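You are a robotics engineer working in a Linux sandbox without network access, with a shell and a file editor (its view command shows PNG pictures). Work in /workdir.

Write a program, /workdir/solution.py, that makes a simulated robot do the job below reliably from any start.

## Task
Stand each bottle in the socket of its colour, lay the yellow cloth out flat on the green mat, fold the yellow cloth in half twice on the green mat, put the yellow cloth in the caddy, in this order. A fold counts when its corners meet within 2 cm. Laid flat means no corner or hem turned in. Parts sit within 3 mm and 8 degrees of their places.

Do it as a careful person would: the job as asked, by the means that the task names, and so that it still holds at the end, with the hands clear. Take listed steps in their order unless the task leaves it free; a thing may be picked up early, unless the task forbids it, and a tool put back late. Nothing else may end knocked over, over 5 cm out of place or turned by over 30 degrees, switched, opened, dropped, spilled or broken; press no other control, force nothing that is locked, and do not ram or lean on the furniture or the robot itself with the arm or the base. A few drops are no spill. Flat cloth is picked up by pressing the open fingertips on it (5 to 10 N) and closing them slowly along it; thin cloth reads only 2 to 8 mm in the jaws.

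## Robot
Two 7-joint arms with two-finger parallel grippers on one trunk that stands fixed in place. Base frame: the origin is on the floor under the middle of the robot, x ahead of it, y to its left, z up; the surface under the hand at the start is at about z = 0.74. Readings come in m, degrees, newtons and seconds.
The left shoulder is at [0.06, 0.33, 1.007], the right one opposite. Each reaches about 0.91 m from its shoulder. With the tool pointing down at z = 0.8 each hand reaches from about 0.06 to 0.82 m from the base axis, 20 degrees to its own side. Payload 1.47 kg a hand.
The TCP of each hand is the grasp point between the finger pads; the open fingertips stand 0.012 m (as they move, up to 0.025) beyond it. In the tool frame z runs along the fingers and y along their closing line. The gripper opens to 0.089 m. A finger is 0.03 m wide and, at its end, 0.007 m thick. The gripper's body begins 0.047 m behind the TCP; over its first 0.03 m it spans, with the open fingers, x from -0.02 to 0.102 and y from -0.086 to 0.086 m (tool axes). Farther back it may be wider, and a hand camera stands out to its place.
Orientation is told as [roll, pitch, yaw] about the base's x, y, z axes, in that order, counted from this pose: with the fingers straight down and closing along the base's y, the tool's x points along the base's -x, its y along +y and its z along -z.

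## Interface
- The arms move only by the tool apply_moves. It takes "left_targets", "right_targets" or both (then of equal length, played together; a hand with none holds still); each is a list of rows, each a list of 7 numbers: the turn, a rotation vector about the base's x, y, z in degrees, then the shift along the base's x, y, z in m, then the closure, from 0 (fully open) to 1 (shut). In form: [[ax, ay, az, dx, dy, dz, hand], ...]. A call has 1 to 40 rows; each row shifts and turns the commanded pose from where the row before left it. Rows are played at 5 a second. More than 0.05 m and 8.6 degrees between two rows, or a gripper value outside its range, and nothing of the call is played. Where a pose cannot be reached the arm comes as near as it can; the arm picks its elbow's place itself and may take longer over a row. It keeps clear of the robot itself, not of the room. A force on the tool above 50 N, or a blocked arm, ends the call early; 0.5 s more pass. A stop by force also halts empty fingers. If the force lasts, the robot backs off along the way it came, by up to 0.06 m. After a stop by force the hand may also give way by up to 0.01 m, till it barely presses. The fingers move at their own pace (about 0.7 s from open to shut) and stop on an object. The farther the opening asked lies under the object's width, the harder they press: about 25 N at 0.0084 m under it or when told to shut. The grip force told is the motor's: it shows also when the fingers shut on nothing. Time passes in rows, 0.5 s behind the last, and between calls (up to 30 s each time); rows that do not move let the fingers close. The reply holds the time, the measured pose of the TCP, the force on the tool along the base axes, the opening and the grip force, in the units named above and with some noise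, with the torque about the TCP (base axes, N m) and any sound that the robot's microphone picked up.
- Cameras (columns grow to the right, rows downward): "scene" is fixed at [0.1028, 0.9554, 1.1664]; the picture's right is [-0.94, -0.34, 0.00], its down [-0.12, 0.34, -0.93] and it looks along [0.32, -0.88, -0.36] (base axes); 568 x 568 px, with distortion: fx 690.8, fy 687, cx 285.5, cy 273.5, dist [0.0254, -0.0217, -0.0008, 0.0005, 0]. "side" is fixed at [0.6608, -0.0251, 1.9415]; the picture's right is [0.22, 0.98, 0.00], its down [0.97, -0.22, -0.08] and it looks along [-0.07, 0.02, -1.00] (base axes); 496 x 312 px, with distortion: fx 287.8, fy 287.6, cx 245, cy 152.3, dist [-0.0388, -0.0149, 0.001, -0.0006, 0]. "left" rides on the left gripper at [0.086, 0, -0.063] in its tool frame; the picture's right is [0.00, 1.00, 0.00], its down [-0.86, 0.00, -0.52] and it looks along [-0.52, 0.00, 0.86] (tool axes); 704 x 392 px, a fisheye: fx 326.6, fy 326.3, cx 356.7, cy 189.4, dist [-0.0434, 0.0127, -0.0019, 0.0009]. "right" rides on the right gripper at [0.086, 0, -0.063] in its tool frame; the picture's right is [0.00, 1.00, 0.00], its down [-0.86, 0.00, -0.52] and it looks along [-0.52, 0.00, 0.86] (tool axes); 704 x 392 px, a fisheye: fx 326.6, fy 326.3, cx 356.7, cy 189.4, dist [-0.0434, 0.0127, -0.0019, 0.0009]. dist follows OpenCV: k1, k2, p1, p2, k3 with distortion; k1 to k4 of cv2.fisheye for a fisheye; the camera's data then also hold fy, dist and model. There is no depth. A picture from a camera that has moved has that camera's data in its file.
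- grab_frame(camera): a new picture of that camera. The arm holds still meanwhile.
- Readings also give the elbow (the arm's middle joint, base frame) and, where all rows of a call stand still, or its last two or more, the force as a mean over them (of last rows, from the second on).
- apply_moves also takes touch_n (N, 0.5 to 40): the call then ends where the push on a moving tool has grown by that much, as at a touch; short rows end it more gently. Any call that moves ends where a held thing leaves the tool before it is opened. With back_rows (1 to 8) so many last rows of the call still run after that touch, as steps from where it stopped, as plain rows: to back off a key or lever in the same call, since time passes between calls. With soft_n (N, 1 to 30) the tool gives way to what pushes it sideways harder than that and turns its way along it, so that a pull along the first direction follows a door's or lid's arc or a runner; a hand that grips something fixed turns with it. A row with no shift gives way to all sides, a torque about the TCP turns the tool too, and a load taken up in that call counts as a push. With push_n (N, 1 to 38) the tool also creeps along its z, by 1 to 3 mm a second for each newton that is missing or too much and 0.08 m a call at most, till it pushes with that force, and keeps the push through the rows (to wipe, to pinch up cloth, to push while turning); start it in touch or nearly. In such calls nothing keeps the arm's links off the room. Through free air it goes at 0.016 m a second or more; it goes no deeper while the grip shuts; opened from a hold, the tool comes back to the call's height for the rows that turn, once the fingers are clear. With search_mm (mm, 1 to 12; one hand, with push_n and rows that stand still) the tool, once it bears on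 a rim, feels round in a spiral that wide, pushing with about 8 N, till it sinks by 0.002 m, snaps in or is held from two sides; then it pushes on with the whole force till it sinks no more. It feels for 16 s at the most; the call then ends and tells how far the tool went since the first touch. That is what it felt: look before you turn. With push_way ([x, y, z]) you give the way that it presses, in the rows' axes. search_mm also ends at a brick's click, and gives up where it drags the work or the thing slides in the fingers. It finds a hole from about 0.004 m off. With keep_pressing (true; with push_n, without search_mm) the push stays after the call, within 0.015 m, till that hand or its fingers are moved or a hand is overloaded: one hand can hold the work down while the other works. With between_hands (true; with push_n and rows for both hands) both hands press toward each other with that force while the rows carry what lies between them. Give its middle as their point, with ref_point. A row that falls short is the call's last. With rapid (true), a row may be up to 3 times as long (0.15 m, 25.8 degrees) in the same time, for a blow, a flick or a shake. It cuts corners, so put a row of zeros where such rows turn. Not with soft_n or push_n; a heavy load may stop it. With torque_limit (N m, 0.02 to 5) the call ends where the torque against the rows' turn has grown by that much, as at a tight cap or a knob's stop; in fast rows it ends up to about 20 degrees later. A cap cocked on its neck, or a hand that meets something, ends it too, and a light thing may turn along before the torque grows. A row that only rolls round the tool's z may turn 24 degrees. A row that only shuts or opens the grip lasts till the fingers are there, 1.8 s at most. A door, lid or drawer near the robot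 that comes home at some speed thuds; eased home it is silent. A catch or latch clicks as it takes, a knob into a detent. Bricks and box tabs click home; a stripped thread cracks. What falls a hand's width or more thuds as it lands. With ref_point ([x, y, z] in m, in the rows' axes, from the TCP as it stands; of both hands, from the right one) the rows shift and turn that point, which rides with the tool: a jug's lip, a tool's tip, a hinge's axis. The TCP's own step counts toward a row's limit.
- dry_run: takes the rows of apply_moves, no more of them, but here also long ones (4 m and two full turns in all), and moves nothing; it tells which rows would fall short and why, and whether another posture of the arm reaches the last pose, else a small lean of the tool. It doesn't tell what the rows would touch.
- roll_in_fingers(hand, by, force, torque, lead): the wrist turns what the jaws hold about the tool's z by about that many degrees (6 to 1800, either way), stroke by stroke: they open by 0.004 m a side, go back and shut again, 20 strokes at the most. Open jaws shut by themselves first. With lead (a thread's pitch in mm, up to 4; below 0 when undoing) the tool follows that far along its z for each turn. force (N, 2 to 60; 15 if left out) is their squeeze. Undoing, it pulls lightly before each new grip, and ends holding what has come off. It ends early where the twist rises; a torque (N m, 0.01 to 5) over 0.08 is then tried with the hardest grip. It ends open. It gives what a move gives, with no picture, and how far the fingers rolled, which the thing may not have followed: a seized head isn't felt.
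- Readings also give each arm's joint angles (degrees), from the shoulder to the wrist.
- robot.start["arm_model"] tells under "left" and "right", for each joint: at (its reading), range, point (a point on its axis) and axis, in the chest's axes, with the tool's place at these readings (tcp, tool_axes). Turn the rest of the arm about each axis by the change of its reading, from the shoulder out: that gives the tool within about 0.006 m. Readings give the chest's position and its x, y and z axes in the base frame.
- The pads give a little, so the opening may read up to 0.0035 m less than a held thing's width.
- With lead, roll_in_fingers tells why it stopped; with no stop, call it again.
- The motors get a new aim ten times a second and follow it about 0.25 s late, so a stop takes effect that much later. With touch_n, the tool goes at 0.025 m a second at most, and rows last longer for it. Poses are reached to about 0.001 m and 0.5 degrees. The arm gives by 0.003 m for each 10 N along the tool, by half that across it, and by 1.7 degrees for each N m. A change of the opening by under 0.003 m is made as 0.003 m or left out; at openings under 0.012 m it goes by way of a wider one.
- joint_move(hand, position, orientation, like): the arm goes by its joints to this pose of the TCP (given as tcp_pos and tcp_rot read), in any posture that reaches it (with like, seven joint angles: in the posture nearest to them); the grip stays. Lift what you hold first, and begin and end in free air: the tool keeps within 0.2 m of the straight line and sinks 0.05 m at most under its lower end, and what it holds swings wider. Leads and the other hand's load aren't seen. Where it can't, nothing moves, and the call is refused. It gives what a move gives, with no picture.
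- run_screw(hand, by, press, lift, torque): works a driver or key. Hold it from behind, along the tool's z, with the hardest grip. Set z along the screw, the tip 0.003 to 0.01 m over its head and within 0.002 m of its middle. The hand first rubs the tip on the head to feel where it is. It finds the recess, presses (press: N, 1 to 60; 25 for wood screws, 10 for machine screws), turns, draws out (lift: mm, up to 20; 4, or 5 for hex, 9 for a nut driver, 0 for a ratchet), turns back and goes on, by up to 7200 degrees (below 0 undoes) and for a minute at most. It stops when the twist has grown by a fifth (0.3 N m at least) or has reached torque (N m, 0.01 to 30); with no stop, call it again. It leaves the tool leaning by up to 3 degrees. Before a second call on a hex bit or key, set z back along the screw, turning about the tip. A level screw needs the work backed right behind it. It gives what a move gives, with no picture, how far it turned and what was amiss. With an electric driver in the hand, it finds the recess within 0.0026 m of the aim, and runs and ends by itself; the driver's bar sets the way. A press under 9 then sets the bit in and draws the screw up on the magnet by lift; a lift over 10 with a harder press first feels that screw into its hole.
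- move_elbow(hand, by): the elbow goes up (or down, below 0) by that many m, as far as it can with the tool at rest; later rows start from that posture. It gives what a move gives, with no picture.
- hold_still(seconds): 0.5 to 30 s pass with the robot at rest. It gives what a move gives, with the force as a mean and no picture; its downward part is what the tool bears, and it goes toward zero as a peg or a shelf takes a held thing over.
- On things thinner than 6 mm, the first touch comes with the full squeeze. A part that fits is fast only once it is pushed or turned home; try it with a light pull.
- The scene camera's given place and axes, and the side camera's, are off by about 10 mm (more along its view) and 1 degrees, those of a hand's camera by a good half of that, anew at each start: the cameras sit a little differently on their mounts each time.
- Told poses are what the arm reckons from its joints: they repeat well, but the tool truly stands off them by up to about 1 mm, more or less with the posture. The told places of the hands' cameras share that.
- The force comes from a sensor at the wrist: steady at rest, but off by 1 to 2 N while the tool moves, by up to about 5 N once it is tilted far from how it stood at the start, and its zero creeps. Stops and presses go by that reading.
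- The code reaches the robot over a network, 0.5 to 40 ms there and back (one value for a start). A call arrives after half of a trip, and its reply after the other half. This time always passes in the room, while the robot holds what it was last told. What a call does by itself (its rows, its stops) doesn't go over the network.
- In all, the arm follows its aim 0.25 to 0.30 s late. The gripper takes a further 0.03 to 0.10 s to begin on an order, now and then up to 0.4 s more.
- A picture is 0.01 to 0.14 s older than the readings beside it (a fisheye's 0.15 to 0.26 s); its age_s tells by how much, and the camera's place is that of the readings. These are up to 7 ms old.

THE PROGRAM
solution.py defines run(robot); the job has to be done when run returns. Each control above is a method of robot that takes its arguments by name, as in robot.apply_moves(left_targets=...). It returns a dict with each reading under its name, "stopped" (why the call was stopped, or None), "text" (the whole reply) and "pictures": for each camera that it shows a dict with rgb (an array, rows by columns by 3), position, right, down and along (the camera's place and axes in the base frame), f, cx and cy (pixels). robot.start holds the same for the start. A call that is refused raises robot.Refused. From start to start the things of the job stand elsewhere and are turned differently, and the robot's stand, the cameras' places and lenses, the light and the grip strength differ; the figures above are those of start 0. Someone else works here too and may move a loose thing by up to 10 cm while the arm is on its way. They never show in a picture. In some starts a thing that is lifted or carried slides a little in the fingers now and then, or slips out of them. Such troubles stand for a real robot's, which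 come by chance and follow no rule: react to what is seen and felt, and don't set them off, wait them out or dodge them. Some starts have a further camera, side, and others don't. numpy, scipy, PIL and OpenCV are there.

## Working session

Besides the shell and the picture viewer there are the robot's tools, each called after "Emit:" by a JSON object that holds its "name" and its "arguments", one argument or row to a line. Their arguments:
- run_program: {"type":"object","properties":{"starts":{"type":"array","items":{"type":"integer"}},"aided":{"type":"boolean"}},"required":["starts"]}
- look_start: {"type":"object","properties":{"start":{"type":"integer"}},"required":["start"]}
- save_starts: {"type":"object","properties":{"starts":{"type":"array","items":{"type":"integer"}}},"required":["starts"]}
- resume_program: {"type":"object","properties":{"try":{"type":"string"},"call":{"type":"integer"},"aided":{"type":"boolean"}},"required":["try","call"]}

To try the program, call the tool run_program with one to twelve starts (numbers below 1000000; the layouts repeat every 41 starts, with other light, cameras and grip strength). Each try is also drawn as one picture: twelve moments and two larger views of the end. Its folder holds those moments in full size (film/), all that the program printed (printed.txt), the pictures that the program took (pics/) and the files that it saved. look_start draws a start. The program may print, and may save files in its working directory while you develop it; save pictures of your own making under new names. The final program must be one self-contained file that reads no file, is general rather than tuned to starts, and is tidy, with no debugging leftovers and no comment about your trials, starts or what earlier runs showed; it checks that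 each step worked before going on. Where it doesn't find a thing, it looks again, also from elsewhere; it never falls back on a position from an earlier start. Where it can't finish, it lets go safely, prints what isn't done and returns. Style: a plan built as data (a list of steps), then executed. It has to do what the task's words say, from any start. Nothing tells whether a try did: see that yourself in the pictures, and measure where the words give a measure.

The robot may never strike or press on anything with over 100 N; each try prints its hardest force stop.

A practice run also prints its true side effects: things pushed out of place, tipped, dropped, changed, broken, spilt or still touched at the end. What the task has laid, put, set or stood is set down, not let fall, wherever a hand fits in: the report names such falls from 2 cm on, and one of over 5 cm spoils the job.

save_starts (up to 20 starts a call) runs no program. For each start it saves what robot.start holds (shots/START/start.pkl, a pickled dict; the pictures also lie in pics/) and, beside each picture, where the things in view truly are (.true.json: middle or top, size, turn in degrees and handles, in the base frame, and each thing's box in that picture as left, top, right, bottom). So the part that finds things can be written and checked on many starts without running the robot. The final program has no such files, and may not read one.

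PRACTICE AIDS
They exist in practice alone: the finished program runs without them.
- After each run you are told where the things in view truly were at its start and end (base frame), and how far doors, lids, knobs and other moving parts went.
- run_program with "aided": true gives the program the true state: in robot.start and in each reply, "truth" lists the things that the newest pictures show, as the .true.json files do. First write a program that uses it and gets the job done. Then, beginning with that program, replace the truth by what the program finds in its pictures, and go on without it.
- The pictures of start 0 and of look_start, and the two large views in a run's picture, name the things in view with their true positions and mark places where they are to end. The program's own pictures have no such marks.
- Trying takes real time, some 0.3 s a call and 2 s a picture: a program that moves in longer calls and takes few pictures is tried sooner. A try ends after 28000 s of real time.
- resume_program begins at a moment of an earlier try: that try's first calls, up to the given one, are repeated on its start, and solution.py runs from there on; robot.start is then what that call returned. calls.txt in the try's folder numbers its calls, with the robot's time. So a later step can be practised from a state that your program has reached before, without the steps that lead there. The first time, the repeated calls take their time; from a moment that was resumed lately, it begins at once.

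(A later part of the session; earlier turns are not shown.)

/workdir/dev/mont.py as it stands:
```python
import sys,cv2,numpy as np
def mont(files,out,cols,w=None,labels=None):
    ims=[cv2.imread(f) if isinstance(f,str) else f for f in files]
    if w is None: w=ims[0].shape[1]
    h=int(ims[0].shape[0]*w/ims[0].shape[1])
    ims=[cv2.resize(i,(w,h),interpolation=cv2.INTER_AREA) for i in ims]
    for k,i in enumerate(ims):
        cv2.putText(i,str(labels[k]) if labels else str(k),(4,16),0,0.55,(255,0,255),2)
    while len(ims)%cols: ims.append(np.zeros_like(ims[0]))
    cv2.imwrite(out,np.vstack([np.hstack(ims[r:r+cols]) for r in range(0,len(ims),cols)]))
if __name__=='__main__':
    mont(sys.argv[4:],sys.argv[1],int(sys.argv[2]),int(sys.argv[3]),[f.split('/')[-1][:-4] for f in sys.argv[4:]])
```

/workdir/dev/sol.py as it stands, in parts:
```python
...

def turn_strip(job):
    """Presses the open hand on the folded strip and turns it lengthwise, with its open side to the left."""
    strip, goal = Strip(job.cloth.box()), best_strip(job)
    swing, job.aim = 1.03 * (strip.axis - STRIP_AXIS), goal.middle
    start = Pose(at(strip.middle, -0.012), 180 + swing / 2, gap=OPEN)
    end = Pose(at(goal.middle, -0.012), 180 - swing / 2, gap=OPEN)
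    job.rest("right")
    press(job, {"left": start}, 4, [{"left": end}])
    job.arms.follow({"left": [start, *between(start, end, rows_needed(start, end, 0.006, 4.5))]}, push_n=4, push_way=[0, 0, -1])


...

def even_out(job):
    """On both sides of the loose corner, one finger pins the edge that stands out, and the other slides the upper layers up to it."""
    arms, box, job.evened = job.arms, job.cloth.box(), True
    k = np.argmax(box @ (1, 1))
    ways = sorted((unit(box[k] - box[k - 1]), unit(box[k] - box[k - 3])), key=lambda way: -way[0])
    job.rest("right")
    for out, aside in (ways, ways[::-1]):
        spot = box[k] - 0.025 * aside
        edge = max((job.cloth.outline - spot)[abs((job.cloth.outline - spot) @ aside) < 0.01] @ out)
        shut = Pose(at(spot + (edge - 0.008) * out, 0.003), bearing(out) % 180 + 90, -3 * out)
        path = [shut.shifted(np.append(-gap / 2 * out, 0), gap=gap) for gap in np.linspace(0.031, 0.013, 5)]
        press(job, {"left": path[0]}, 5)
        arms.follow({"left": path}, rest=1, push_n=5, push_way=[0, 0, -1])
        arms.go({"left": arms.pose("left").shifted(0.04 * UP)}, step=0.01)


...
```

Emit:
{"name": "run_program", "arguments": {
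  "starts": [156,157,158,159,160,161,162,163,164,165,166,167],
  "aided": true
}}

```text
start 156: the program ran to its end; ended at 1124 s after 679 calls; force stops 0; side effects: none; picture: runs/145_start156/film.png
truly, at the start (base frame, m): bike wash bottle middle [0.435, 0.149, 0.803], turned 165.0 degrees; wet lube bottle middle [0.512, 0.164, 0.799], turned 178.0 degrees; chain cleaner bottle middle [0.587, 0.16, 0.798], turned -169.0 degrees; dry lube bottle middle [0.598, 0.059, 0.799], turned -155.0 degrees; frame polish bottle middle [0.525, 0.06, 0.794], turned -155.0 degrees; tyre sealant bottle middle [0.446, 0.044, 0.801], turned -155.0 degrees; yellow cloth middle [0.496, 0.327, 0.76], its own corners [[0.532, 0.223, 0.741], [0.528, 0.326, 0.741], [0.379, 0.416, 0.741], [0.597, 0.328, 0.741]], 31% lying open; green mat top [0.56, 0.125, 0.74], turned -90.0 degrees; caddy top [0.516, 0.099, 0.744], turned -175.0 degrees; folded red jersey middle [0.455, -0.375, 0.771], turned -89.0 degrees; care caddy middle [0.485, 0.061, 0.755], turned -175.0 degrees; folded red jersey middle [0.465, -0.37, 0.75], turned -91.0 degrees
truly, at the end (base frame, m): bike wash bottle middle [0.615, -0.166, 0.803], turned 166.0 degrees; wet lube bottle middle [0.54, -0.173, 0.799], turned 178.0 degrees; chain cleaner bottle middle [0.461, -0.181, 0.798], turned -169.0 degrees; dry lube bottle middle [0.378, -0.19, 0.799], turned -155.0 degrees; frame polish bottle middle [0.37, -0.096, 0.794], turned -155.0 degrees; tyre sealant bottle middle [0.359, 0.004, 0.801], turned -155.0 degrees; yellow cloth middle [0.6, 0.23, 0.743], its own corners [[0.702, 0.272, 0.742], [0.699, 0.265, 0.746], [0.684, 0.277, 0.752], [0.699, 0.274, 0.741]], 27% lying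 open; green mat top [0.56, 0.125, 0.74], turned -90.0 degrees; caddy top [0.518, -0.031, 0.744], turned -175.0 degrees; folded red jersey middle [0.455, -0.375, 0.771], turned -89.0 degrees; folded red jersey middle [0.465, -0.37, 0.75], turned -91.0 degrees; care caddy middle [0.487, -0.069, 0.755], turned -175.0 degrees; red junior jersey middle [0.773, 0.35, 0.772], its own corners (two of the hem, then the upper outer ends) [[0.694, 0.345, 0.741], [0.766, 0.354, 0.741], [0.822, 0.251, 0.741], [0.718, 0.426, 0.741]], the middle of its top edge [0.857, 0.327, 0.745], 21% lying open
Not done: put the caddy back in its place
# real 1562

start 157: the program ran to its end; ended at 1138 s after 594 calls; force stops 0; side effects: none; picture: runs/145_start157/film.png
truly, at the start (base frame, m): bike wash bottle middle [0.418, -0.217, 0.803], turned -110.0 degrees; wet lube bottle middle [0.41, -0.139, 0.799], turned -97.0 degrees; chain cleaner bottle middle [0.42, -0.065, 0.798], turned -84.0 degrees; dry lube bottle middle [0.522, -0.063, 0.799], turned -70.0 degrees; frame polish bottle middle [0.515, -0.135, 0.794], turned -70.0 degrees; tyre sealant bottle middle [0.524, -0.215, 0.801], turned -70.0 degrees; yellow cloth middle [0.558, 0.261, 0.763], its own corners [[0.592, 0.138, 0.741], [0.581, 0.264, 0.741], [0.445, 0.378, 0.745], [0.622, 0.254, 0.748]], 25% lying open; green mat top [0.61, 0.025, 0.74], turned -90.0 degrees; caddy top [0.475, -0.141, 0.744], turned -90.0 degrees; folded red jersey middle [0.505, -0.475, 0.771], turned -89.0 degrees; folded red jersey middle [0.515, -0.471, 0.75], turned -91.0 degrees; care caddy middle [0.51, -0.175, 0.755], turned -90.0 degrees
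truly, at the end (base frame, m): bike wash bottle middle [0.619, -0.058, 0.803], turned -110.0 degrees; wet lube bottle middle [0.62, -0.133, 0.799], turned -97.0 degrees; chain cleaner bottle middle [0.619, -0.211, 0.798], turned -84.0 degrees; dry lube bottle middle [0.619, -0.295, 0.799], turned -70.0 degrees; frame polish bottle middle [0.524, -0.295, 0.794], turned -70.0 degrees; tyre sealant bottle middle [0.425, -0.295, 0.801], turned -70.0 degrees; yellow cloth middle [0.616, 0.233, 0.744], its own corners [[0.713, 0.278, 0.751], [0.712, 0.281, 0.742], [0.711, 0.283, 0.741], [0.67, 0.283, 0.758]], 27% lying open; green mat top [0.61, 0.025, 0.74], turned -90.0 degrees; caddy top [0.475, -0.141, 0.744], turned -90.0 degrees; new bearing middle [0.638, 0.513, 0.762], turned -90.0 degrees; scrap tin middle [0.725, 0.475, 0.754], turned -90.0 degrees; short black stem middle [0.83, 0.523, 0.778], turned 0.0 degrees; care caddy middle [0.51, -0.175, 0.755], turned -90.0 degrees; red junior jersey middle [0.823, 0.249, 0.772], its own corners (two of the hem, then the upper outer ends) [[0.744, 0.245, 0.741], [0.816, 0.253, 0.741], [0.872, 0.151, 0.741], [0.768, 0.326, 0.741]], the middle of its top edge [0.907, 0.227, 0.745], 21% lying open
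Not done: put the caddy back in its place
# real 1890

start 158: the program ran to its end; ended at 750 s after 418 calls; force stops 0; side effects: none; picture: runs/145_start158/film.png
truly, at the start (base frame, m): bike wash bottle middle [0.368, -0.117, 0.803], turned -110.0 degrees; wet lube bottle middle [0.36, -0.039, 0.799], turned -97.0 degrees; chain cleaner bottle middle [0.37, 0.035, 0.798], turned -84.0 degrees; dry lube bottle middle [0.472, 0.037, 0.799], turned -70.0 degrees; frame polish bottle middle [0.465, -0.035, 0.794], turned -70.0 degrees; tyre sealant bottle middle [0.474, -0.115, 0.801], turned -70.0 degrees; yellow cloth middle [0.516, 0.353, 0.758], its own corners [[0.553, 0.235, 0.741], [0.516, 0.354, 0.741], [0.395, 0.453, 0.741], [0.624, 0.364, 0.741]], 32% lying open; green mat top [0.56, 0.125, 0.74], turned -90.0 degrees; caddy top [0.425, -0.041, 0.744], turned -90.0 degrees; folded red jersey middle [0.455, -0.375, 0.771], turned -89.0 degrees; folded red jersey middle [0.465, -0.371, 0.75], turned -91.0 degrees; care caddy middle [0.46, -0.075, 0.755], turned -90.0 degrees
truly, at the end (base frame, m): bike wash bottle middle [0.57, 0.043, 0.803], turned -110.0 degrees; wet lube bottle middle [0.57, -0.032, 0.799], turned -97.0 degrees; chain cleaner bottle middle [0.57, -0.11, 0.798], turned -84.0 degrees; dry lube bottle middle [0.57, -0.194, 0.799], turned -70.0 degrees; frame polish bottle middle [0.476, -0.194, 0.794], turned -70.0 degrees; tyre sealant bottle middle [0.376, -0.195, 0.801], turned -70.0 degrees; yellow cloth middle [0.417, -0.027, 0.749], its own corners [[0.338, 0.046, 0.751], [0.346, 0.044, 0.745], [0.337, 0.04, 0.746], [0.349, 0.035, 0.766]], 26% lying open; green mat top [0.56, 0.125, 0.74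], turned -90.0 degrees; caddy top [0.425, -0.041, 0.744], turned -90.0 degrees; folded red jersey middle [0.455, -0.375, 0.771], turned -89.0 degrees; care caddy middle [0.46, -0.075, 0.755], turned -90.0 degrees; folded red jersey middle [0.465, -0.371, 0.75], turned -91.0 degrees
# real 1522

start 159: the program ran to its end; ended at 1403 s after 704 calls; force stops 4, the hardest at 55 N; side effects: club jersey was pushed out of place; picture: runs/145_start159/film.png
truly, at the start (base frame, m): bike wash bottle middle [0.515, 0.004, 0.803], turned 68.0 degrees; wet lube bottle middle [0.521, -0.074, 0.799], turned 81.0 degrees; chain cleaner bottle middle [0.508, -0.148, 0.798], turned 94.0 degrees; dry lube bottle middle [0.406, -0.146, 0.799], turned 108.0 degrees; frame polish bottle middle [0.416, -0.075, 0.794], turned 108.0 degrees; tyre sealant bottle middle [0.409, 0.006, 0.801], turned 108.0 degrees; yellow cloth middle [0.495, 0.326, 0.759], its own corners [[0.512, 0.181, 0.741], [0.522, 0.33, 0.741], [0.385, 0.42, 0.741], [0.606, 0.359, 0.741]], 32% lying open; green mat top [0.56, 0.125, 0.74], turned -90.0 degrees; caddy top [0.456, -0.07, 0.744], turned 88.0 degrees; folded red jersey middle [0.455, -0.375, 0.771], turned -89.0 degrees; folded red jersey middle [0.465, -0.37, 0.75], turned -91.0 degrees; care caddy middle [0.422, -0.035, 0.755], turned 88.0 degrees
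truly, at the end (base frame, m): bike wash bottle middle [0.824, 0.464, 0.803], turned -97.0 degrees; wet lube bottle middle [0.831, 0.389, 0.799], turned -99.0 degrees; chain cleaner bottle middle [0.837, 0.311, 0.798], turned -55.0 degrees; dry lube bottle middle [0.843, 0.227, 0.799], turned -56.0 degrees; frame polish bottle middle [0.748, 0.22, 0.794], turned -65.0 degrees; tyre sealant bottle middle [0.649, 0.212, 0.801], turned -76.0 degrees; yellow cloth middle [0.491, 0.312, 0.747], its own corners [[0.611, 0.168, 0.773], [0.614, 0.446, 0.756], [0.338, 0.469, 0.741], [0.346, 0.156, 0.741]], 91% lying open; green mat top [0.56, 0.125, 0.74], turned -90.0 degrees; caddy top [0.687, 0.369, 0.744], turned -85.0 degrees; new bearing middle [0.588, 0.613, 0.762], turned -90.0 degrees; scrap tin middle [0.675, 0.575, 0.754], turned -90.0 degrees; care caddy middle [0.724, 0.338, 0.755], turned -85.0 degrees
Not done: put the caddy back in its place
# real 3267

start 160: the program ran to its end; ended at 1448 s after 768 calls; force stops 0; side effects: none; picture: runs/145_start160/film.png
truly, at the start (base frame, m): bike wash bottle middle [0.368, -0.117, 0.803], turned -110.0 degrees; wet lube bottle middle [0.36, -0.039, 0.799], turned -97.0 degrees; chain cleaner bottle middle [0.37, 0.035, 0.798], turned -84.0 degrees; dry lube bottle middle [0.472, 0.037, 0.799], turned -70.0 degrees; frame polish bottle middle [0.465, -0.035, 0.794], turned -70.0 degrees; tyre sealant bottle middle [0.474, -0.115, 0.801], turned -70.0 degrees; yellow cloth middle [0.516, 0.294, 0.762], its own corners [[0.547, 0.18, 0.741], [0.533, 0.297, 0.741], [0.427, 0.337, 0.742], [0.57, 0.295, 0.744]], 19% lying open; green mat top [0.56, 0.125, 0.74], turned -90.0 degrees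; caddy top [0.425, -0.041, 0.744], turned -90.0 degrees; folded red jersey middle [0.455, -0.375, 0.771], turned -89.0 degrees; folded red jersey middle [0.465, -0.37, 0.75], turned -91.0 degrees; care caddy middle [0.46, -0.075, 0.755], turned -90.0 degrees
truly, at the end (base frame, m): bike wash bottle middle [0.569, 0.043, 0.803], turned -110.0 degrees; wet lube bottle middle [0.571, -0.032, 0.799], turned -97.0 degrees; chain cleaner bottle middle [0.57, -0.112, 0.798], turned -84.0 degrees; dry lube bottle middle [0.569, -0.195, 0.799], turned -70.0 degrees; frame polish bottle middle [0.474, -0.195, 0.794], turned -70.0 degrees; tyre sealant bottle middle [0.375, -0.194, 0.801], turned -70.0 degrees; yellow cloth middle [0.552, 0.298, 0.744], its own corners [[0.634, 0.342, 0.75], [0.49, 0.274, 0.755], [0.658, 0.356, 0.741], [0.65, 0.354, 0.747]], 28% lying open; green mat top [0.56, 0.125, 0.74], turned -90.0 degrees; caddy top [0.425, -0.041, 0.744], turned -90.0 degrees; new bearing middle [0.588, 0.613, 0.762], turned -90.0 degrees; scrap tin middle [0.675, 0.575, 0.754], turned -90.0 degrees; care caddy middle [0.46, -0.075, 0.755], turned -90.0 degrees; red junior jersey middle [0.773, 0.35, 0.772], its own corners (two of the hem, then the upper outer ends) [[0.694, 0.345, 0.741], [0.766, 0.354, 0.741], [0.822, 0.251, 0.741], [0.718, 0.426, 0.741]], the middle of its top edge [0.857, 0.327, 0.745], 21% lying open; short black stem middle [0.78, 0.623, 0.778], turned 0.0 degrees
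Not done: put the caddy back in its place
# real 3115

start 161: the program ran to its end; ended at 1516 s after 867 calls; force stops 0; side effects: none; picture: runs/145_start161/film.png
truly, at the start (base frame, m): bike wash bottle middle [0.418, -0.117, 0.803], turned -110.0 degrees; wet lube bottle middle [0.41, -0.039, 0.799], turned -97.0 degrees; chain cleaner bottle middle [0.42, 0.035, 0.798], turned -84.0 degrees; dry lube bottle middle [0.522, 0.037, 0.799], turned -70.0 degrees; frame polish bottle middle [0.515, -0.035, 0.794], turned -70.0 degrees; tyre sealant bottle middle [0.524, -0.115, 0.801], turned -70.0 degrees; yellow cloth middle [0.508, 0.328, 0.758], its own corners [[0.548, 0.189, 0.741], [0.554, 0.335, 0.747], [0.371, 0.401, 0.741], [0.602, 0.357, 0.741]], 32% lying open; green mat top [0.61, 0.125, 0.74], turned -90.0 degrees; caddy top [0.475, -0.041, 0.744], turned -90.0 degrees; care caddy middle [0.51, -0.075, 0.755], turned -90.0 degrees; folded red jersey middle [0.505, -0.375, 0.771], turned -89.0 degrees; folded red jersey middle [0.515, -0.371, 0.75], turned -91.0 degrees
truly, at the end (base frame, m): bike wash bottle middle [0.62, 0.043, 0.803], turned -108.0 degrees; wet lube bottle middle [0.62, -0.034, 0.799], turned -97.0 degrees; chain cleaner bottle middle [0.62, -0.111, 0.798], turned -84.0 degrees; dry lube bottle middle [0.619, -0.196, 0.799], turned -69.0 degrees; frame polish bottle middle [0.525, -0.195, 0.794], turned -68.0 degrees; tyre sealant bottle middle [0.424, -0.195, 0.801], turned -70.0 degrees; yellow cloth middle [0.607, 0.293, 0.744], its own corners [[0.704, 0.34, 0.741], [0.701, 0.342, 0.742], [0.707, 0.336, 0.748], [0.669, 0.344, 0.756]], 27% lying open; green mat top [0.61, 0.125,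 0.74], turned -90.0 degrees; caddy top [0.475, -0.041, 0.744], turned -90.0 degrees; folded red jersey middle [0.505, -0.375, 0.771], turned -89.0 degrees; folded red jersey middle [0.515, -0.371, 0.75], turned -91.0 degrees; care caddy middle [0.51, -0.075, 0.755], turned -90.0 degrees
Not done: put the caddy back in its place
# real 2934

start 162: the program ran to its end; ended at 1068 s after 628 calls; force stops 0; side effects: none; picture: runs/145_start162/film.png
truly, at the start (base frame, m): bike wash bottle middle [0.569, 0.136, 0.803], turned 152.0 degrees; wet lube bottle middle [0.648, 0.132, 0.799], turned 164.0 degrees; chain cleaner bottle middle [0.719, 0.111, 0.798], turned 177.0 degrees; dry lube bottle middle [0.706, 0.009, 0.799], turned -169.0 degrees; frame polish bottle middle [0.636, 0.027, 0.794], turned -169.0 degrees; tyre sealant bottle middle [0.555, 0.03, 0.801], turned -169.0 degrees; yellow cloth middle [0.545, 0.326, 0.759], its own corners [[0.572, 0.202, 0.741], [0.573, 0.33, 0.741], [0.435, 0.42, 0.741], [0.66, 0.362, 0.741]], 32% lying open; green mat top [0.61, 0.125, 0.74], turned -90.0 degrees; caddy top [0.636, 0.068, 0.744], turned 171.0 degrees; folded red jersey middle [0.505, -0.374, 0.771], turned -89.0 degrees; new bearing middle [0.638, 0.613, 0.762], turned -90.0 degrees; folded red jersey middle [0.515, -0.37, 0.75], turned -91.0 degrees; red steerer sleeve middle [0.64, 0.83, 0.765], turned -90.0 degrees; scrap tin middle [0.725, 0.575, 0.754], turned -90.0 degrees; care caddy middle [0.597, 0.038, 0.755], turned 171.0 degrees; black bearing cover middle [0.73, 0.833, 0.764], turned -90.0 degrees
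truly, at the end (base frame, m): bike wash bottle middle [0.696, -0.203, 0.803], turned 151.0 degrees; wet lube bottle middle [0.621, -0.192, 0.799], turned 149.0 degrees; chain cleaner bottle middle [0.543, -0.18, 0.798], turned 177.0 degrees; dry lube bottle middle [0.461, -0.167, 0.799], turned -169.0 degrees; frame polish bottle middle [0.475, -0.073, 0.794], turned -169.0 degrees; tyre sealant bottle middle [0.49, 0.026, 0.801], turned -169.0 degrees; yellow cloth middle [0.659, 0.234, 0.744], its own corners [[0.757, 0.268, 0.746], [0.759, 0.257, 0.753], [0.763, 0.258, 0.755], [0.747, 0.269, 0.751]], 27% lying open; green mat top [0.61, 0.125, 0.74], turned -90.0 degrees; caddy top [0.636, -0.048, 0.744], turned 171.0 degrees; folded red jersey middle [0.505, -0.374, 0.771], turned -89.0 degrees; folded red jersey middle [0.515, -0.37, 0.75], turned -91.0 degrees; care caddy middle [0.597, -0.077, 0.755], turned 171.0 degrees; red junior jersey middle [0.823, 0.35, 0.772], its own corners (two of the hem, then the upper outer ends) [[0.744, 0.345, 0.741], [0.816, 0.354, 0.741], [0.872, 0.251, 0.741], [0.768, 0.427, 0.741]], the middle of its top edge [0.907, 0.327, 0.745], 21% lying open
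Not done: put the caddy back in its place
# real 1586

start 163: the program ran to its end; ended at 1412 s after 744 calls; force stops 0; side effects: none; picture: runs/145_start163/film.png
truly, at the start (base frame, m): bike wash bottle middle [0.368, -0.117, 0.803], turned -110.0 degrees; wet lube bottle middle [0.36, -0.039, 0.799], turned -97.0 degrees; chain cleaner bottle middle [0.37, 0.035, 0.798], turned -84.0 degrees; dry lube bottle middle [0.472, 0.037, 0.799], turned -70.0 degrees; frame polish bottle middle [0.465, -0.035, 0.794], turned -70.0 degrees; tyre sealant bottle middle [0.474, -0.115, 0.801], turned -70.0 degrees; yellow cloth middle [0.531, 0.316, 0.758], its own corners [[0.559, 0.178, 0.741], [0.563, 0.326, 0.741], [0.452, 0.441, 0.741], [0.628, 0.313, 0.741]], 33% lying open; green mat top [0.56, 0.125, 0.74], turned -90.0 degrees; caddy top [0.425, -0.041, 0.744], turned -90.0 degrees; folded red jersey middle [0.455, -0.375, 0.771], turned -89.0 degrees; folded red jersey middle [0.465, -0.371, 0.75], turned -91.0 degrees; care caddy middle [0.46, -0.075, 0.755], turned -90.0 degrees
truly, at the end (base frame, m): bike wash bottle middle [0.569, 0.042, 0.803], turned -110.0 degrees; wet lube bottle middle [0.569, -0.034, 0.799], turned -97.0 degrees; chain cleaner bottle middle [0.569, -0.114, 0.798], turned -80.0 degrees; dry lube bottle middle [0.568, -0.196, 0.799], turned -70.0 degrees; frame polish bottle middle [0.473, -0.196, 0.794], turned -70.0 degrees; tyre sealant bottle middle [0.374, -0.196, 0.801], turned -71.0 degrees; yellow cloth middle [0.479, 0.301, 0.742], its own corners [[0.316, 0.448, 0.748], [0.339, 0.144, 0.752], [0.639, 0.164, 0.754], [0.627, 0.464, 0.741]], 99% lying open; green mat top [0.56, 0.125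, 0.74], turned -90.0 degrees; caddy top [0.424, -0.042, 0.744], turned -90.0 degrees; new bearing middle [0.588, 0.613, 0.762], turned -90.0 degrees; care caddy middle [0.459, -0.076, 0.755], turned -90.0 degrees; scrap tin middle [0.675, 0.575, 0.754], turned -90.0 degrees
Not done: put the caddy back in its place
# real 2895

start 164: the program ran to its end; ended at 1427 s after 705 calls; force stops 0; side effects: none; picture: runs/145_start164/film.png
truly, at the start (base frame, m): bike wash bottle middle [0.401, -0.023, 0.803], turned -105.0 degrees; wet lube bottle middle [0.386, 0.054, 0.799], turned -92.0 degrees; chain cleaner bottle middle [0.39, 0.129, 0.798], turned -79.0 degrees; dry lube bottle middle [0.491, 0.14, 0.799], turned -65.0 degrees; frame polish bottle middle [0.491, 0.067, 0.794], turned -65.0 degrees; tyre sealant bottle middle [0.506, -0.012, 0.801], turned -65.0 degrees; yellow cloth middle [0.545, 0.326, 0.759], its own corners [[0.568, 0.193, 0.742], [0.573, 0.329, 0.741], [0.435, 0.42, 0.741], [0.656, 0.359, 0.741]], 32% lying open; green mat top [0.61, 0.125, 0.74], turned -90.0 degrees; caddy top [0.451, 0.058, 0.744], turned -85.0 degrees; folded red jersey middle [0.505, -0.375, 0.771], turned -89.0 degrees; care caddy middle [0.489, 0.027, 0.755], turned -85.0 degrees; folded red jersey middle [0.515, -0.371, 0.75], turned -91.0 degrees
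truly, at the end (base frame, m): bike wash bottle middle [0.59, 0.051, 0.803], turned -107.0 degrees; wet lube bottle middle [0.596, -0.026, 0.799], turned -92.0 degrees; chain cleaner bottle middle [0.602, -0.104, 0.798], turned -79.0 degrees; dry lube bottle middle [0.609, -0.188, 0.799], turned -65.0 degrees; frame polish bottle middle [0.515, -0.195, 0.794], turned -65.0 degrees; tyre sealant bottle middle [0.415, -0.203, 0.801], turned -65.0 degrees; yellow cloth middle [0.476, 0.31, 0.742], its own corners [[0.403, 0.152, 0.744], [0.399, 0.46, 0.744], [0.399, 0.465, 0.741], [0.403, 0.156, 0.741]], 53% lying open; green mat top [0.61, 0.125, 0.74], turned -90.0 degrees; caddy top [0.452, -0.046, 0.744], turned -85.0 degrees; new bearing middle [0.638, 0.613, 0.762], turned -90.0 degrees; care caddy middle [0.49, -0.077, 0.755], turned -85.0 degrees; scrap tin middle [0.725, 0.575, 0.754], turned -90.0 degrees
Not done: put the caddy back in its place
# real 2767

start 165: the program ran to its end; ended at 1404 s after 728 calls; force stops 0; side effects: none; picture: runs/145_start165/film.png
truly, at the start (base frame, m): bike wash bottle middle [0.368, -0.117, 0.803], turned -110.0 degrees; wet lube bottle middle [0.36, -0.039, 0.799], turned -97.0 degrees; chain cleaner bottle middle [0.37, 0.035, 0.798], turned -84.0 degrees; dry lube bottle middle [0.472, 0.037, 0.799], turned -70.0 degrees; frame polish bottle middle [0.465, -0.035, 0.794], turned -70.0 degrees; tyre sealant bottle middle [0.474, -0.115, 0.801], turned -70.0 degrees; yellow cloth middle [0.503, 0.298, 0.76], its own corners [[0.525, 0.154, 0.741], [0.514, 0.299, 0.741], [0.388, 0.4, 0.741], [0.598, 0.312, 0.741]], 30% lying open; green mat top [0.56, 0.125, 0.74], turned -90.0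 degrees; caddy top [0.425, -0.041, 0.744], turned -90.0 degrees; folded red jersey middle [0.455, -0.375, 0.771], turned -89.0 degrees; folded red jersey middle [0.465, -0.371, 0.75], turned -91.0 degrees; care caddy middle [0.46, -0.075, 0.755], turned -90.0 degrees
truly, at the end (base frame, m): bike wash bottle middle [0.57, 0.041, 0.803], turned -110.0 degrees; wet lube bottle middle [0.569, -0.034, 0.799], turned -97.0 degrees; chain cleaner bottle middle [0.568, -0.113, 0.798], turned -85.0 degrees; dry lube bottle middle [0.568, -0.196, 0.799], turned -70.0 degrees; frame polish bottle middle [0.473, -0.196, 0.794], turned -66.0 degrees; tyre sealant bottle middle [0.372, -0.195, 0.801], turned -70.0 degrees; yellow cloth middle [0.502, 0.33, 0.744], its own corners [[0.645, 0.197, 0.741], [0.622, 0.409, 0.747], [0.347, 0.384, 0.741], [0.368, 0.211, 0.758]], 72% lying open; green mat top [0.56, 0.125, 0.74], turned -90.0 degrees; caddy top [0.424, -0.042, 0.744], turned -90.0 degrees; new bearing middle [0.588, 0.613, 0.762], turned -90.0 degrees; care caddy middle [0.459, -0.076, 0.755], turned -90.0 degrees; scrap tin middle [0.675, 0.575, 0.754], turned -90.0 degrees
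Not done: put the caddy back in its place
# real 2884

start 166: the program ran to its end; ended at 1426 s after 744 calls; force stops 0; side effects: none; picture: runs/145_start166/film.png
truly, at the start (base frame, m): bike wash bottle middle [0.368, -0.117, 0.803], turned -110.0 degrees; wet lube bottle middle [0.36, -0.039, 0.799], turned -97.0 degrees; chain cleaner bottle middle [0.37, 0.035, 0.798], turned -84.0 degrees; dry lube bottle middle [0.472, 0.037, 0.799], turned -70.0 degrees; frame polish bottle middle [0.465, -0.035, 0.794], turned -70.0 degrees; tyre sealant bottle middle [0.474, -0.115, 0.801], turned -70.0 degrees; yellow cloth middle [0.505, 0.372, 0.762], its own corners [[0.549, 0.255, 0.742], [0.553, 0.376, 0.746], [0.393, 0.468, 0.741], [0.58, 0.37, 0.749]], 27% lying open; green mat top [0.56, 0.125, 0.74], turned -90.0 degrees; caddy top [0.425, -0.041, 0.744], turned -90.0 degrees; folded red jersey middle [0.455, -0.375, 0.771], turned -89.0 degrees; folded red jersey middle [0.465, -0.37, 0.75], turned -91.0 degrees; care caddy middle [0.46, -0.075, 0.755], turned -90.0 degrees
truly, at the end (base frame, m): bike wash bottle middle [0.569, 0.043, 0.803], turned -104.0 degrees; wet lube bottle middle [0.57, -0.032, 0.799], turned -102.0 degrees; chain cleaner bottle middle [0.569, -0.111, 0.798], turned -75.0 degrees; dry lube bottle middle [0.569, -0.195, 0.799], turned -70.0 degrees; frame polish bottle middle [0.474, -0.196, 0.794], turned -70.0 degrees; tyre sealant bottle middle [0.374, -0.195, 0.801], turned -70.0 degrees; yellow cloth middle [0.582, 0.302, 0.745], its own corners [[0.421, 0.365, 0.754], [0.582, 0.128, 0.75], [0.513, 0.228, 0.753], [0.618, 0.495, 0.746]], 57% lying open; green mat top [0.56, 0.125,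 0.74], turned -90.0 degrees; caddy top [0.425, -0.041, 0.744], turned -90.0 degrees; new bearing middle [0.588, 0.613, 0.762], turned -90.0 degrees; care caddy middle [0.46, -0.075, 0.755], turned -90.0 degrees; scrap tin middle [0.675, 0.575, 0.754], turned -90.0 degrees
Not done: put the caddy back in its place
# real 3021

start 167: the program ran to its end; ended at 1429 s after 774 calls; force stops 0; side effects: none; picture: runs/145_start167/film.png
truly, at the start (base frame, m): bike wash bottle middle [0.318, -0.117, 0.803], turned -110.0 degrees; wet lube bottle middle [0.31, -0.039, 0.799], turned -97.0 degrees; chain cleaner bottle middle [0.32, 0.035, 0.798], turned -84.0 degrees; dry lube bottle middle [0.422, 0.037, 0.799], turned -70.0 degrees; frame polish bottle middle [0.415, -0.035, 0.794], turned -70.0 degrees; tyre sealant bottle middle [0.424, -0.115, 0.801], turned -70.0 degrees; yellow cloth middle [0.466, 0.319, 0.761], its own corners [[0.502, 0.197, 0.743], [0.498, 0.316, 0.741], [0.348, 0.429, 0.741], [0.551, 0.316, 0.746]], 30% lying open; green mat top [0.51, 0.125, 0.74], turned -90.0 degrees; caddy top [0.375, -0.041, 0.744], turned -90.0 degrees; folded red jersey middle [0.405, -0.375, 0.771], turned -89.0 degrees; folded red jersey middle [0.415, -0.37, 0.75], turned -91.0 degrees; care caddy middle [0.41, -0.075, 0.755], turned -90.0 degrees
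truly, at the end (base frame, m): bike wash bottle middle [0.52, 0.043, 0.803], turned -110.0 degrees; wet lube bottle middle [0.519, -0.033, 0.799], turned -97.0 degrees; chain cleaner bottle middle [0.52, -0.11, 0.798], turned -83.0 degrees; dry lube bottle middle [0.52, -0.194, 0.799], turned -70.0 degrees; frame polish bottle middle [0.425, -0.194, 0.794], turned -70.0 degrees; tyre sealant bottle middle [0.325, -0.195, 0.801], turned -70.0 degrees; yellow cloth middle [0.575, 0.242, 0.744], its own corners [[0.682, 0.25, 0.746], [0.681, 0.253, 0.745], [0.668, 0.27, 0.748], [0.654, 0.25, 0.751]], 27% lying open; green mat top [0.51, 0.125, 0.74], turned -90.0 degrees; caddy top [0.375, -0.041, 0.744], turned -90.0 degrees; red junior jersey middle [0.723, 0.35, 0.772], its own corners (two of the hem, then the upper outer ends) [[0.644, 0.345, 0.741], [0.716, 0.353, 0.741], [0.772, 0.251, 0.741], [0.668, 0.426, 0.741]], the middle of its top edge [0.807, 0.327, 0.745], 21% lying open; new bearing middle [0.538, 0.613, 0.762], turned -90.0 degrees; scrap tin middle [0.625, 0.575, 0.754], turned -90.0 degrees; care caddy middle [0.41, -0.075, 0.755], turned -90.0 degrees; short black stem middle [0.73, 0.623, 0.778], turned 0.0 degrees
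Not done: put the caddy back in its place
# real 2640
```

```bash
cd /workdir/dev; python3 sm.py 145
```

```text
156 B room spF dr ir 
  F1@44[156 158 315 321 f6 d4 11] T[r27 d5 10] p5.9 p3.9 p5.1 F2@49[158-160 f5 c394 D29] E@51[158-161 f4 c18 D15] g2.0 !(stow the fingers did not get all layers t620) STOW@63[155-159 f4 c10 D18] g2.3 !(stow the fingers did not get all layers t710) STOW@75[156-159 f4 c2 D19] g2.3 !(stow the fingers did not get all layers t783) STOW@87[156-160 f4 c1 D20] g2.3 !(stow the fingers did not get all layers t856) !(survey an arm fell short of its way []) !LA(an arm fell short of its way) !(survey an arm fell short of its way []) !LA(an arm fell short of its way) !(survey an arm fell short of its way []) !LA(an arm fell short of its way) !(survey an arm fell short of its way []) !LA(an arm fell short of its way) NOTDONE t828 real 1562
157 B sp53 sp90 spF dr ir sq 
  F1@38[157 158 315 318 f7 d4 9] T[r18 d3 9] p6.4 p3.2 p2.9 F2@43[157-160 f8 c64 D33] E@45[158-159 f6 c1 D29] g11.2 g11.6 g3.2 !(stow the fingers did not get all layers t622) STOW@49[155-161 f8 c53 D38] g3.2 !(stow the fingers did not get all layers t657) STOW@53[156-164 f8 c117 D41] g3.6 !(stow the fingers did not get all layers t697) STOW@57[156-163 f5 c82 D40] g2.9 !(stow the fingers did not get all layers t733) STOW@61[156-165 f5 c130 D42] g2.9 !(stow the fingers did not get all layers t770) STOW@65[156-165 f5 c113 D42] g3.2 !(stow the fingers did not get all layers t803) STOW@69[156-164 f8 c82 D41] g2.9 !(stow the fingers did not get all layers t837) STOW@73[156-167 f6 c164 D43] g2.9 !(stow the fingers did not get all layers t875) STOW@77[156-167 f9 c140 D43] g3.2 !(stow the fingers did not get all layers t912) STOW@81[156-166 f9 c150 D44] g2.9 !(stow the fingers did not get all layers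 t950) STOW@85[155-169 f10 c229 D44] g3.2 !(stow the fingers did not get all layers t989) STOW@89[156-168 f9 c189 D45] g3.6 !(stow the fingers did not get all layers t1028) STOW@93[156-167 f9 c179 D44] g2.9 !(stow the fingers did not get all layers t1065) STOW@97[156-168 f10 c174 D45] g3.2 !(stow the fingers did not get all layers t1099) STOW@101[156-168 f9 c180 D45] g3.6 !(stow the fingers did not get all layers t1131) STOW@105[156-168 f9 c183 D45] NOTDONE t1137 real 1890
158 B sp55 sp91 spF dr !(iron stopped in row 7 (right hand): the arm was bl) !(flatten stopped in row 7 (right hand): the arm was) ir ir sq sq sq 
  F1@44[157 159 314 318 f6 d2 3] T[r11 d1 4] p6.0 p4.8 p8.9 F2@49[158-161 f6 c49 D30] E@51[157-165 f11 c0 D20] g7.2 STOW@55[155-162 f6 c0 D24] t749 real 1522
159 B room spF dr ir ir 
  F1@38[157 158 319 322 f9 d3 9] T[r17 d3 9] p5.1 p2.7 p2.7 F2@43[161-165 f7 c1 D10] E@45[160-169 f11 c0 D14] g5.9 !(stow an arm fell short of its way t569) STOW@49[135-163 f19 c1423 D74] 
  UNF t576 !(shake_out an arm fell short of its way t598) !(unfold an arm fell short of its way t598) !(flatten an arm fell short of its way t598) sh24 !(shake_out the cloth slipped from the fingers t630) !(flatten the cloth slipped from the fingers t630) sh24 !(flatten the cloth slipped from the fingers t665) sp23 sh36 sp59 !(flatten the fingers missed the cloth t779) sp59 !(flatten the cloth slipped from the fingers t822) sp34 sp61 sh33 !(flatten stopped in row 4 (right hand): the force o) sp33 !(flatten stopped in row 4 (right hand): the force o) sp33 !(flatten the fingers missed the cloth t983) sp36 sp45 !(flatten stopped in row 27 (right hand): the force ) sp36 !(flatten stopped in row 27 (right hand): the force ) sp27 sp87 sp92 sp95 sp96 NOTDONE t1402 real 3267
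160 B !(flatten the cloth slipped from the fingers t269) sp27 sp58 spF dr ir 
  F1@36[158 159 314 316 f4 d9 16] T[r11 d9 16] p4.4 p4.8 p2.4 F2@41[157-160 f4 c1243 D177] E@43[157-162 f5 c1130 D178] 
  UNF t614 sh28 sp84 spF dr ir 
  F1@55[149 151 315 315 f13 d6 28] 
  UNF t858 !(shake_out the fingers missed the cloth t874) !(unfold the fingers missed the cloth t874) !(flatten the fingers missed the cloth t874) sh50 sp52 sp49 sp50 sh25 !(flatten the cloth slipped from the fingers t1082) sp23 sp58 sp93 spF dr ir 
  F1@79[158 159 314 319 f8 d2 10] T[r10 d2 9] p4.4 p1.5 p3.3 F2@84[154-170 f14 c865 D187] NOTDONE t1447 real 3115
161 !(stand_bottle the purple bottle slid in the fingers) B sp53 !(flatten the fingers missed the cloth t353) sp53 sp99 dr ir ir sq sq 
  F1@44[157 159 315 319 f5 d6 8] T[r8 d6 7] p3.6 p6.0 !(fold_second the fingers did not get both layers t6) F2@49[158-327 f4 c D/11 18] p6.7 p4.1 p8.4 F2@52[156-166 f9 c39 D26] E@54[156-167 f10 c0 D28] g4.1 STOW@58[157-162 f19 c1 D29] 
  UNF t754 sh34 sp52 spF dr ir 
  F1@70[158 158 317 319 f6 d2 9] T[r6 d2 10] p7.2 p5.3 p3.1 F2@75[157-161 f6 c283 D35] E@77[158-161 f6 c26 D30] g3.6 !(stow the fingers did not get all layers t1085) STOW@81[155-164 f7 c147 D38] g3.6 !(stow the fingers did not get all layers t1129) STOW@85[156-164 f6 c135 D39] g3.1 !(stow the fingers did not get all layers t1173) STOW@89[156-166 f6 c167 D39] g3.1 !(stow the fingers did not get all layers t1217) STOW@93[154-166 f6 c227 D40] !(stow an arm fell short of its way t1246) !(survey an arm fell short of its way []) !LA(an arm fell short of its way) !(survey an arm fell short of its way []) !LA(an arm fell short of its way) !(survey stopped in row 4 (right hand): the arm was ) !LA(stopped in row 4 (right hand): the arm w) !(survey an arm fell short of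 its way []) !LA(an arm fell short of its way) NOTDONE t1231 real 2934
162 B room sp54 sp78 spF dr ir ir sq spF dr 
  F1@48[158 159 315 316 f9 d11 24] T[r23 d8 24] p6.0 p5.3 p3.1 F2@53[152-164 f11 c587 D21] E@55[152-170 f7 c178 D15] g1.9 !(stow the fingers did not get all layers t748) STOW@59[152-161 f8 c203 D20] !(stow an arm fell short of its way t775) !(survey an arm fell short of its way []) !LA(an arm fell short of its way) !(survey stopped in row 5 (right hand): the arm was ) !LA(stopped in row 5 (right hand): the arm w) !(survey an arm fell short of its way []) !LA(an arm fell short of its way) !(survey an arm fell short of its way []) !LA(an arm fell short of its way) NOTDONE t759 real 1586
163 B sp52 spF dr ir sq sq sq 
  F1@40[158 158 315 316 f3 d7 16] T[r10 d7 16] p8.7 p3.9 p2.5 F2@45[155-163 f4 c156 D22] E@47[156-160 f5 c0 D13] g12.0 g10.1 g3.1 !(stow the fingers did not get all layers t646) STOW@51[156-166 f9 c93 D27] g2.8 !(stow the fingers did not get all layers t681) STOW@55[155-165 f10 c114 D27] g2.8 !(stow the fingers did not get all layers t716) STOW@59[155-165 f12 c80 D28] g2.8 !(stow the fingers did not get all layers t751) STOW@63[156-166 f12 c107 D28] g2.8 !(stow the fingers did not get all layers t786) STOW@67[155-167 f13 c64 D27] 
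  UNF t793 !(shake_out the cloth slipped from the fingers t818) !(unfold the cloth slipped from the fingers t818) !(flatten the cloth slipped from the fingers t818) sh27 sp34 sp54 spF dr ir sq 
  F1@83[158 159 311 320 f7 d3 4] T[r10 d3 4] p5.3 p3.9 p2.0 F2@88[157-162 f6 c1000 D36] E@90[156-163 f7 c195 D17] g4.5 STOW@94[157-161 f20 c328 D27] 
  UNF t1266 !(shake_out the cloth slipped from the fingers t1289) !(unfold the cloth slipped from the fingers t1289) !(flatten the cloth slipped from the fingers t1289) sh33 sp58 spF dr sq NOTDONE t1411 real 2895
164 B room sp53 sp83 spF dr ir 
  F1@40[159 159 315 318 f5 d4 6] T[r2 d4 7] p4.9 p2.9 p2.3 F2@45[157-160 f5 c104 D23] E@47[156-160 f4 c0 D15] g2.0 !(stow the fingers did not get all layers t653) STOW@51[154-158 f4 c1 D20] g2.3 !(stow the fingers did not get all layers t687) STOW@55[155-159 f4 c2 D21] g2.3 !(stow the fingers did not get all layers t723) STOW@59[154-159 f5 c5 D21] g2.3 !(stow the fingers did not get all layers t759) STOW@63[154-158 f6 c0 D21] g2.3 !(stow the fingers did not get all layers t795) STOW@67[154-158 f9 c0 D23] g2.9 !(stow the fingers did not get all layers t831) STOW@71[153-159 f11 c0 D27] g2.9 !(stow the fingers did not get all layers t866) STOW@75[154-158 f11 c0 D27] g2.9 !(stow the fingers did not get all layers t901) STOW@79[154-158 f12 c17 D29] g2.9 !(stow the fingers did not get all layers t936) STOW@83[151-161 f11 c13 D31] g3.2 !(stow the fingers did not get all layers t969) STOW@87[151-161 f11 c4 D31] g3.2 !(stow the fingers did not get all layers t1001) STOW@91[150-162 f10 c39 D33] g3.2 !(stow the fingers did not get all layers t1034) STOW@95[148-161 f12 c44 D35] g3.5 !(stow the fingers did not get all layers t1070) STOW@99[149-162 f11 c40 D35] g3.2 !(stow the fingers did not get all layers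 t1101) STOW@103[147-163 f10 c63 D35] g4.1 STOW@107[154-167 f20 c59 D36] 
  UNF t1159 !(shake_out the fingers missed the cloth t1174) !(unfold the fingers missed the cloth t1174) !(flatten the fingers missed the cloth t1174) sh27 sp31 sp52 spF dr ir sq 
  F1@123[157 160 314 317 f4 d5 6] NOTDONE t1427 real 2767
165 B spF dr ir 
  F1@32[157 159 317 317 f13 d7 12] 
  UNF t427 !(shake_out the fingers missed the cloth t440) !(unfold the fingers missed the cloth t440) !(flatten the fingers missed the cloth t440) sh53 sp50 spF dr ir 
  F1@44[157 159 316 316 f7 d3 8] T[r10 d3 8] p5.6 p3.2 p3.2 F2@49[156-161 f8 c584 D15] E@51[157-165 f9 c158 D10] g4.0 STOW@55[147-194 f28 c415 D54] 
  UNF t803 sh29 sp55 sp76 spF dr ir ir 
  F1@71[158 159 317 319 f8 d14 25] T[r11 d14 24] p7.2 p2.0 p2.4 F2@76[157-161 f7 c1121 D181] E@78[157-164 f10 c1018 D176] 
  UNF t1269 sh24 sp43 sp76 NOTDONE t1404 real 2884
166 !(stand_bottle the blue bottle slid in the fingers t) !(stand_bottle the orange bottle slid in the fingers) B !(flatten the cloth slipped from the fingers t316) sp32 sp79 spF dr ir 
  F1@40[157 159 316 318 f6 d4 9] T[r12 d4 8] p5.2 p2.8 p2.0 F2@45[155-161 f4 c563 D24] E@47[157-162 f4 c0 D18] g4.0 STOW@51[155-187 f14 c103 D49] 
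  UNF t690 sh30 sp64 sp99 dr ir sq 
  F1@65[158 159 311 320 f7 d8 19] T[r11 d8 19] p4.8 p4.0 p7.6 F2@70[158-164 f10 c692 D51] E@72[157-161 f5 c655 D46] 
  UNF t1087 sh23 sp54 sp99 dr ir sq 
  F1@86[154 159 312 324 f14 d14 15] 
  UNF t1335 sh36 sp59 NOTDONE t1425 real 3021
167 B spF dr ir sq sq 
  F1@36[157 160 308 323 f7 d4 7] T[r8 d4 5] p4.4 p2.3 p0.0 !(fold_second the fingers did not get both layers t4) F2@41[159-321 f16 c D/4 22] 
  UNF t494 sh28 sp48 sp55 sp91 spF dr ir sq sq sq 
  F1@63[157 159 314 315 f8 d2 3] T[r8 d3 3] p6.0 p4.8 p2.3 F2@68[157-160 f4 c428 D32] E@70[156-161 f4 c90 D23] g3.2 !(stow the fingers did not get all layers t986) STOW@74[154-165 f8 c294 D28] g2.3 !(stow the fingers did not get all layers t1021) STOW@78[155-165 f8 c292 D27] g2.3 !(stow the fingers did not get all layers t1062) STOW@82[155-166 f8 c240 D27] g2.3 !(stow the fingers did not get all layers t1098) STOW@86[155-165 f8 c254 D28] g2.3 !(stow the fingers did not get all layers t1132) STOW@90[155-166 f8 c254 D28] g2.3 !(stow the fingers did not get all layers t1168) STOW@94[156-166 f8 c256 D28] g2.3 !(stow the fingers did not get all layers t1205) STOW@98[155-163 f8 c237 D29] g2.9 !(stow the fingers did not get all layers t1240) STOW@102[155-165 f8 c214 D28] g2.9 !(stow the fingers did not get all layers t1275) STOW@106[155-165 f8 c248 D29] g2.9 !(stow the fingers did not get all layers t1313) STOW@110[156-164 f7 c235 D27] g2.3 !(stow the fingers did not get all layers t1350) STOW@114[155-165 f8 c245 D28] g2.9 !(stow the fingers did not get all layers t1386) STOW@118[155-165 f8 c208 D28] g2.9 !(stow the fingers did not get all layers t1421) STOW@122[156-166 f8 c227 D28] NOTDONE t1428 real 2640
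```

```bash
cd /workdir/runs; for r in 145_start1*; do grep -h "^# look.* \(turn_strip\|fold_second\|even_out\)" $r/log.txt | sed -E "s/^# look ([0-9]+)\+* ([a-z_]+) A[0-9.]+ box ([0-9 ]+) f[0-9]+ s[0-9]+[^|]*\|[0-9.]+/${r: -3}:\1 \2/; s/ t[0-9]+$//; s/turn_strip/T/; s/fold_second/F2/; s/even_out/E/" | tr '\n' '|'; echo; done; cat ../dev/rect.py | head -30
```

```text
156:46 T z 1 7 1 1 d 5 10 xy 5 9|156:49 F2 z 1 4 10 1 D29 9,4 3,-4 -16,-6 4,6|156:51 E z 2 7 11 1 D15 4,3 3,-4 -7,-2 0,3|
157:40 T z 8 3 1 1 d 3 9 xy 2 5|157:43 F2 z 13 2 1 19 D33 7,2 5,5 4,6 -16,-13|157:45 E z 10 2 1 19 D29 6,3 3,4 2,6 -11,-12|
158:46 T z 4 4 3 1 d 1 4 xy 1 3|158:49 F2 z 9 4 3 21 D30 7,3 4,5 2,6 -13,-13|158:51 E z 4 1 1 20 D20 5,3 1,-1 -3,0 -4,-2|
159:40 T z 1 5 1 1 d 3 9 xy 3 9|159:43 F2 z 2 3 10 1 D10 2,0 3,-1 -3,0 -2,1|159:45 E z 2 3 8 1 D14 1,-4 3,-2 -1,8 -3,-2|
160:38 T z 10 1 1 5 d 9 16 xy 8 13|160:41 F2 z 6 14 1 5 D177 22,21 -110,-60 47,20 40,19|160:43 E z 6 14 1 4 D178 36,20 -117,-55 44,18 38,18|160:81 T z 3 1 1 6 d 2 9 xy 1 8|160:84 F2 z 10 15 1 7 D187 21,18 -94,-91 40,39 33,34|
161:46 T z 10 3 1 4 d 6 7 xy 2 5|161:49 F2 z 17 2 1 4 d 11 18 xy 11 11|161:52 F2 z 3 11 1 4 D26 13,-10 -11,-4 3,7 -6,6|161:54 E z 2 4 1 3 D28 14,-12 -10,3 3,3 -7,6|161:72 T z 1 1 10 1 d 2 10 xy 2 4|161:75 F2 z 1 1 17 21 D35 7,3 5,5 8,0 -20,-8|161:77 E z 1 2 6 18 D30 4,4 1,5 10,-1 -16,-8|
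162:50 T z 10 17 17 12 d 8 24 xy 6 23|162:53 F2 z 7 12 20 13 D21 6,9 -4,-7 8,4 -9,-5|162:55 E z 6 13 15 11 D15 -2,6 4,-4 6,-2 -8,1|
163:42 T z 1 1 14 7 d 7 16 xy 3 9|163:45 F2 z 16 1 10 12 D22 -11,0 5,3 0,0 6,-4|163:47 E z 7 1 7 8 D13 -4,6 1,-1 -1,0 3,-5|163:85 T z 4 2 1 3 d 3 4 xy 3 4|163:88 F2 z 16 1 1 16 D36 5,-1 5,9 2,10 -12,-18|163:90 E z 14 2 1 11 D17 5,-4 1,4 0,6 -6,-7|
164:42 T z 1 1 5 1 d 4 7 xy 4 6|164:45 F2 z 10 1 2 4 D23 -14,-4 2,5 6,4 6,-5|164:47 E z 6 1 2 6 D15 -8,2 0,3 4,3 4,-8|
165:46 T z 1 1 8 3 d 3 8 xy 3 4|165:49 F2 z 11 1 5 9 D15 -9,-3 1,2 4,-1 4,2|165:51 E z 8 1 3 4 D10 -5,1 -1,0 2,-2 4,2|165:73 T z 4 22 15 1 d 14 24 xy 2 16|165:76 F2 z 4 21 21 19 D181 43,31 29,27 23,28 -94,-86|165:78 E z 4 18 18 16 D176 43,28 32,26 17,30 -92,-84|
166:42 T z 1 1 3 9 d 4 8 xy 2 4|166:45 F2 z 12 1 4 6 D24 -14,-3 6,1 8,-3 0,4|166:47 E z 6 1 2 3 D18 -9,5 4,-2 6,-5 0,3|166:67 T z 1 13 9 1 d 8 19 xy 3 15|166:70 F2 z 1 10 14 24 D51 8,10 9,0 11,6 -28,-16|166:72 E z 1 6 7 20 D46 5,8 10,0 10,9 -25,-17|
167:38 T z 7 6 6 5 d 4 5 xy 4 5|167:41 F2 z 1 6 6 5 d 4 22 xy 4 22|167:65 T z 6 6 3 3 d 3 3 xy 3 3|167:68 F2 z 6 6 23 23 D32 11,6 10,7 -15,-5 -6,-8|167:70 E z 5 4 13 14 D23 6,2 4,4 2,3 -12,-9|
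# rect.py run a b ... : rectified top views of saved looks round the true cloth, true corners marked
import sys,pickle; exec(open('/workdir/dev/sol.py').read())
from mont import mont
def rect(run,k,half=0.11,cell=0.0005,mid=None,h=0.003):
    d=pickle.load(open('/workdir/runs/%s/v%03d.pkl'%(run,k),'rb')); v=View(d['picture'],d['mount'],d.get('gains',1))
    t=d['truth']; t=t.get('things',t) if isinstance(t,dict) else t
    c=next((x for x in t or [] if x['name']=='yellow cloth'),None); K=np.array(c['own_corners']) if c else None
    if mid is None: mid=np.array(c['centre'])[:2] if c else v.place[:2]
    g=Grid(mid-half,mid+half,cell); im=sample(v.rgb,v.project(at(g.xy,h))).clip(0,255).astype(np.uint8)[::-1,::-1,::-1].copy()
    if c is not None:
        for i,p in enumerate(K):
            q=np.array(g.shape)-1-g.index(v.hit(v.project(p),h)); cv2.circle(im,(int(q[1]),int(q[0])),2,(0,0,255),-1); cv2.putText(im,str(i),(int(q[1])+3,int(q[0])),0,0.35,(255,255,255))
    return im
if __name__=='__main__':
    half=float(sys.argv[1]); ims=[]; L=[]
    for a in sys.argv[3:]:
        r,ks=a.split(':'); import glob; r=glob.glob('/workdir/runs/%s*'%r)[0].split('/')[-1]
        for k in ks.split(','): ims.append(rect(r,int(k),half,half/170)); L.append('%s %s'%(r[4:],k))
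    mont(ims,'/workdir/dev/m1.png',int(sys.argv[2]),labels=L)
```

```bash
cd /workdir/dev; python3 rect.py 0.11 4 145_start157:42,44 145_start158:48,50 145_start161:53,76 145_start166:71 145_start167:69 145_start160:40 145_start156:50 145_start164:46 145_start163:46
```

```text
(no output)
```

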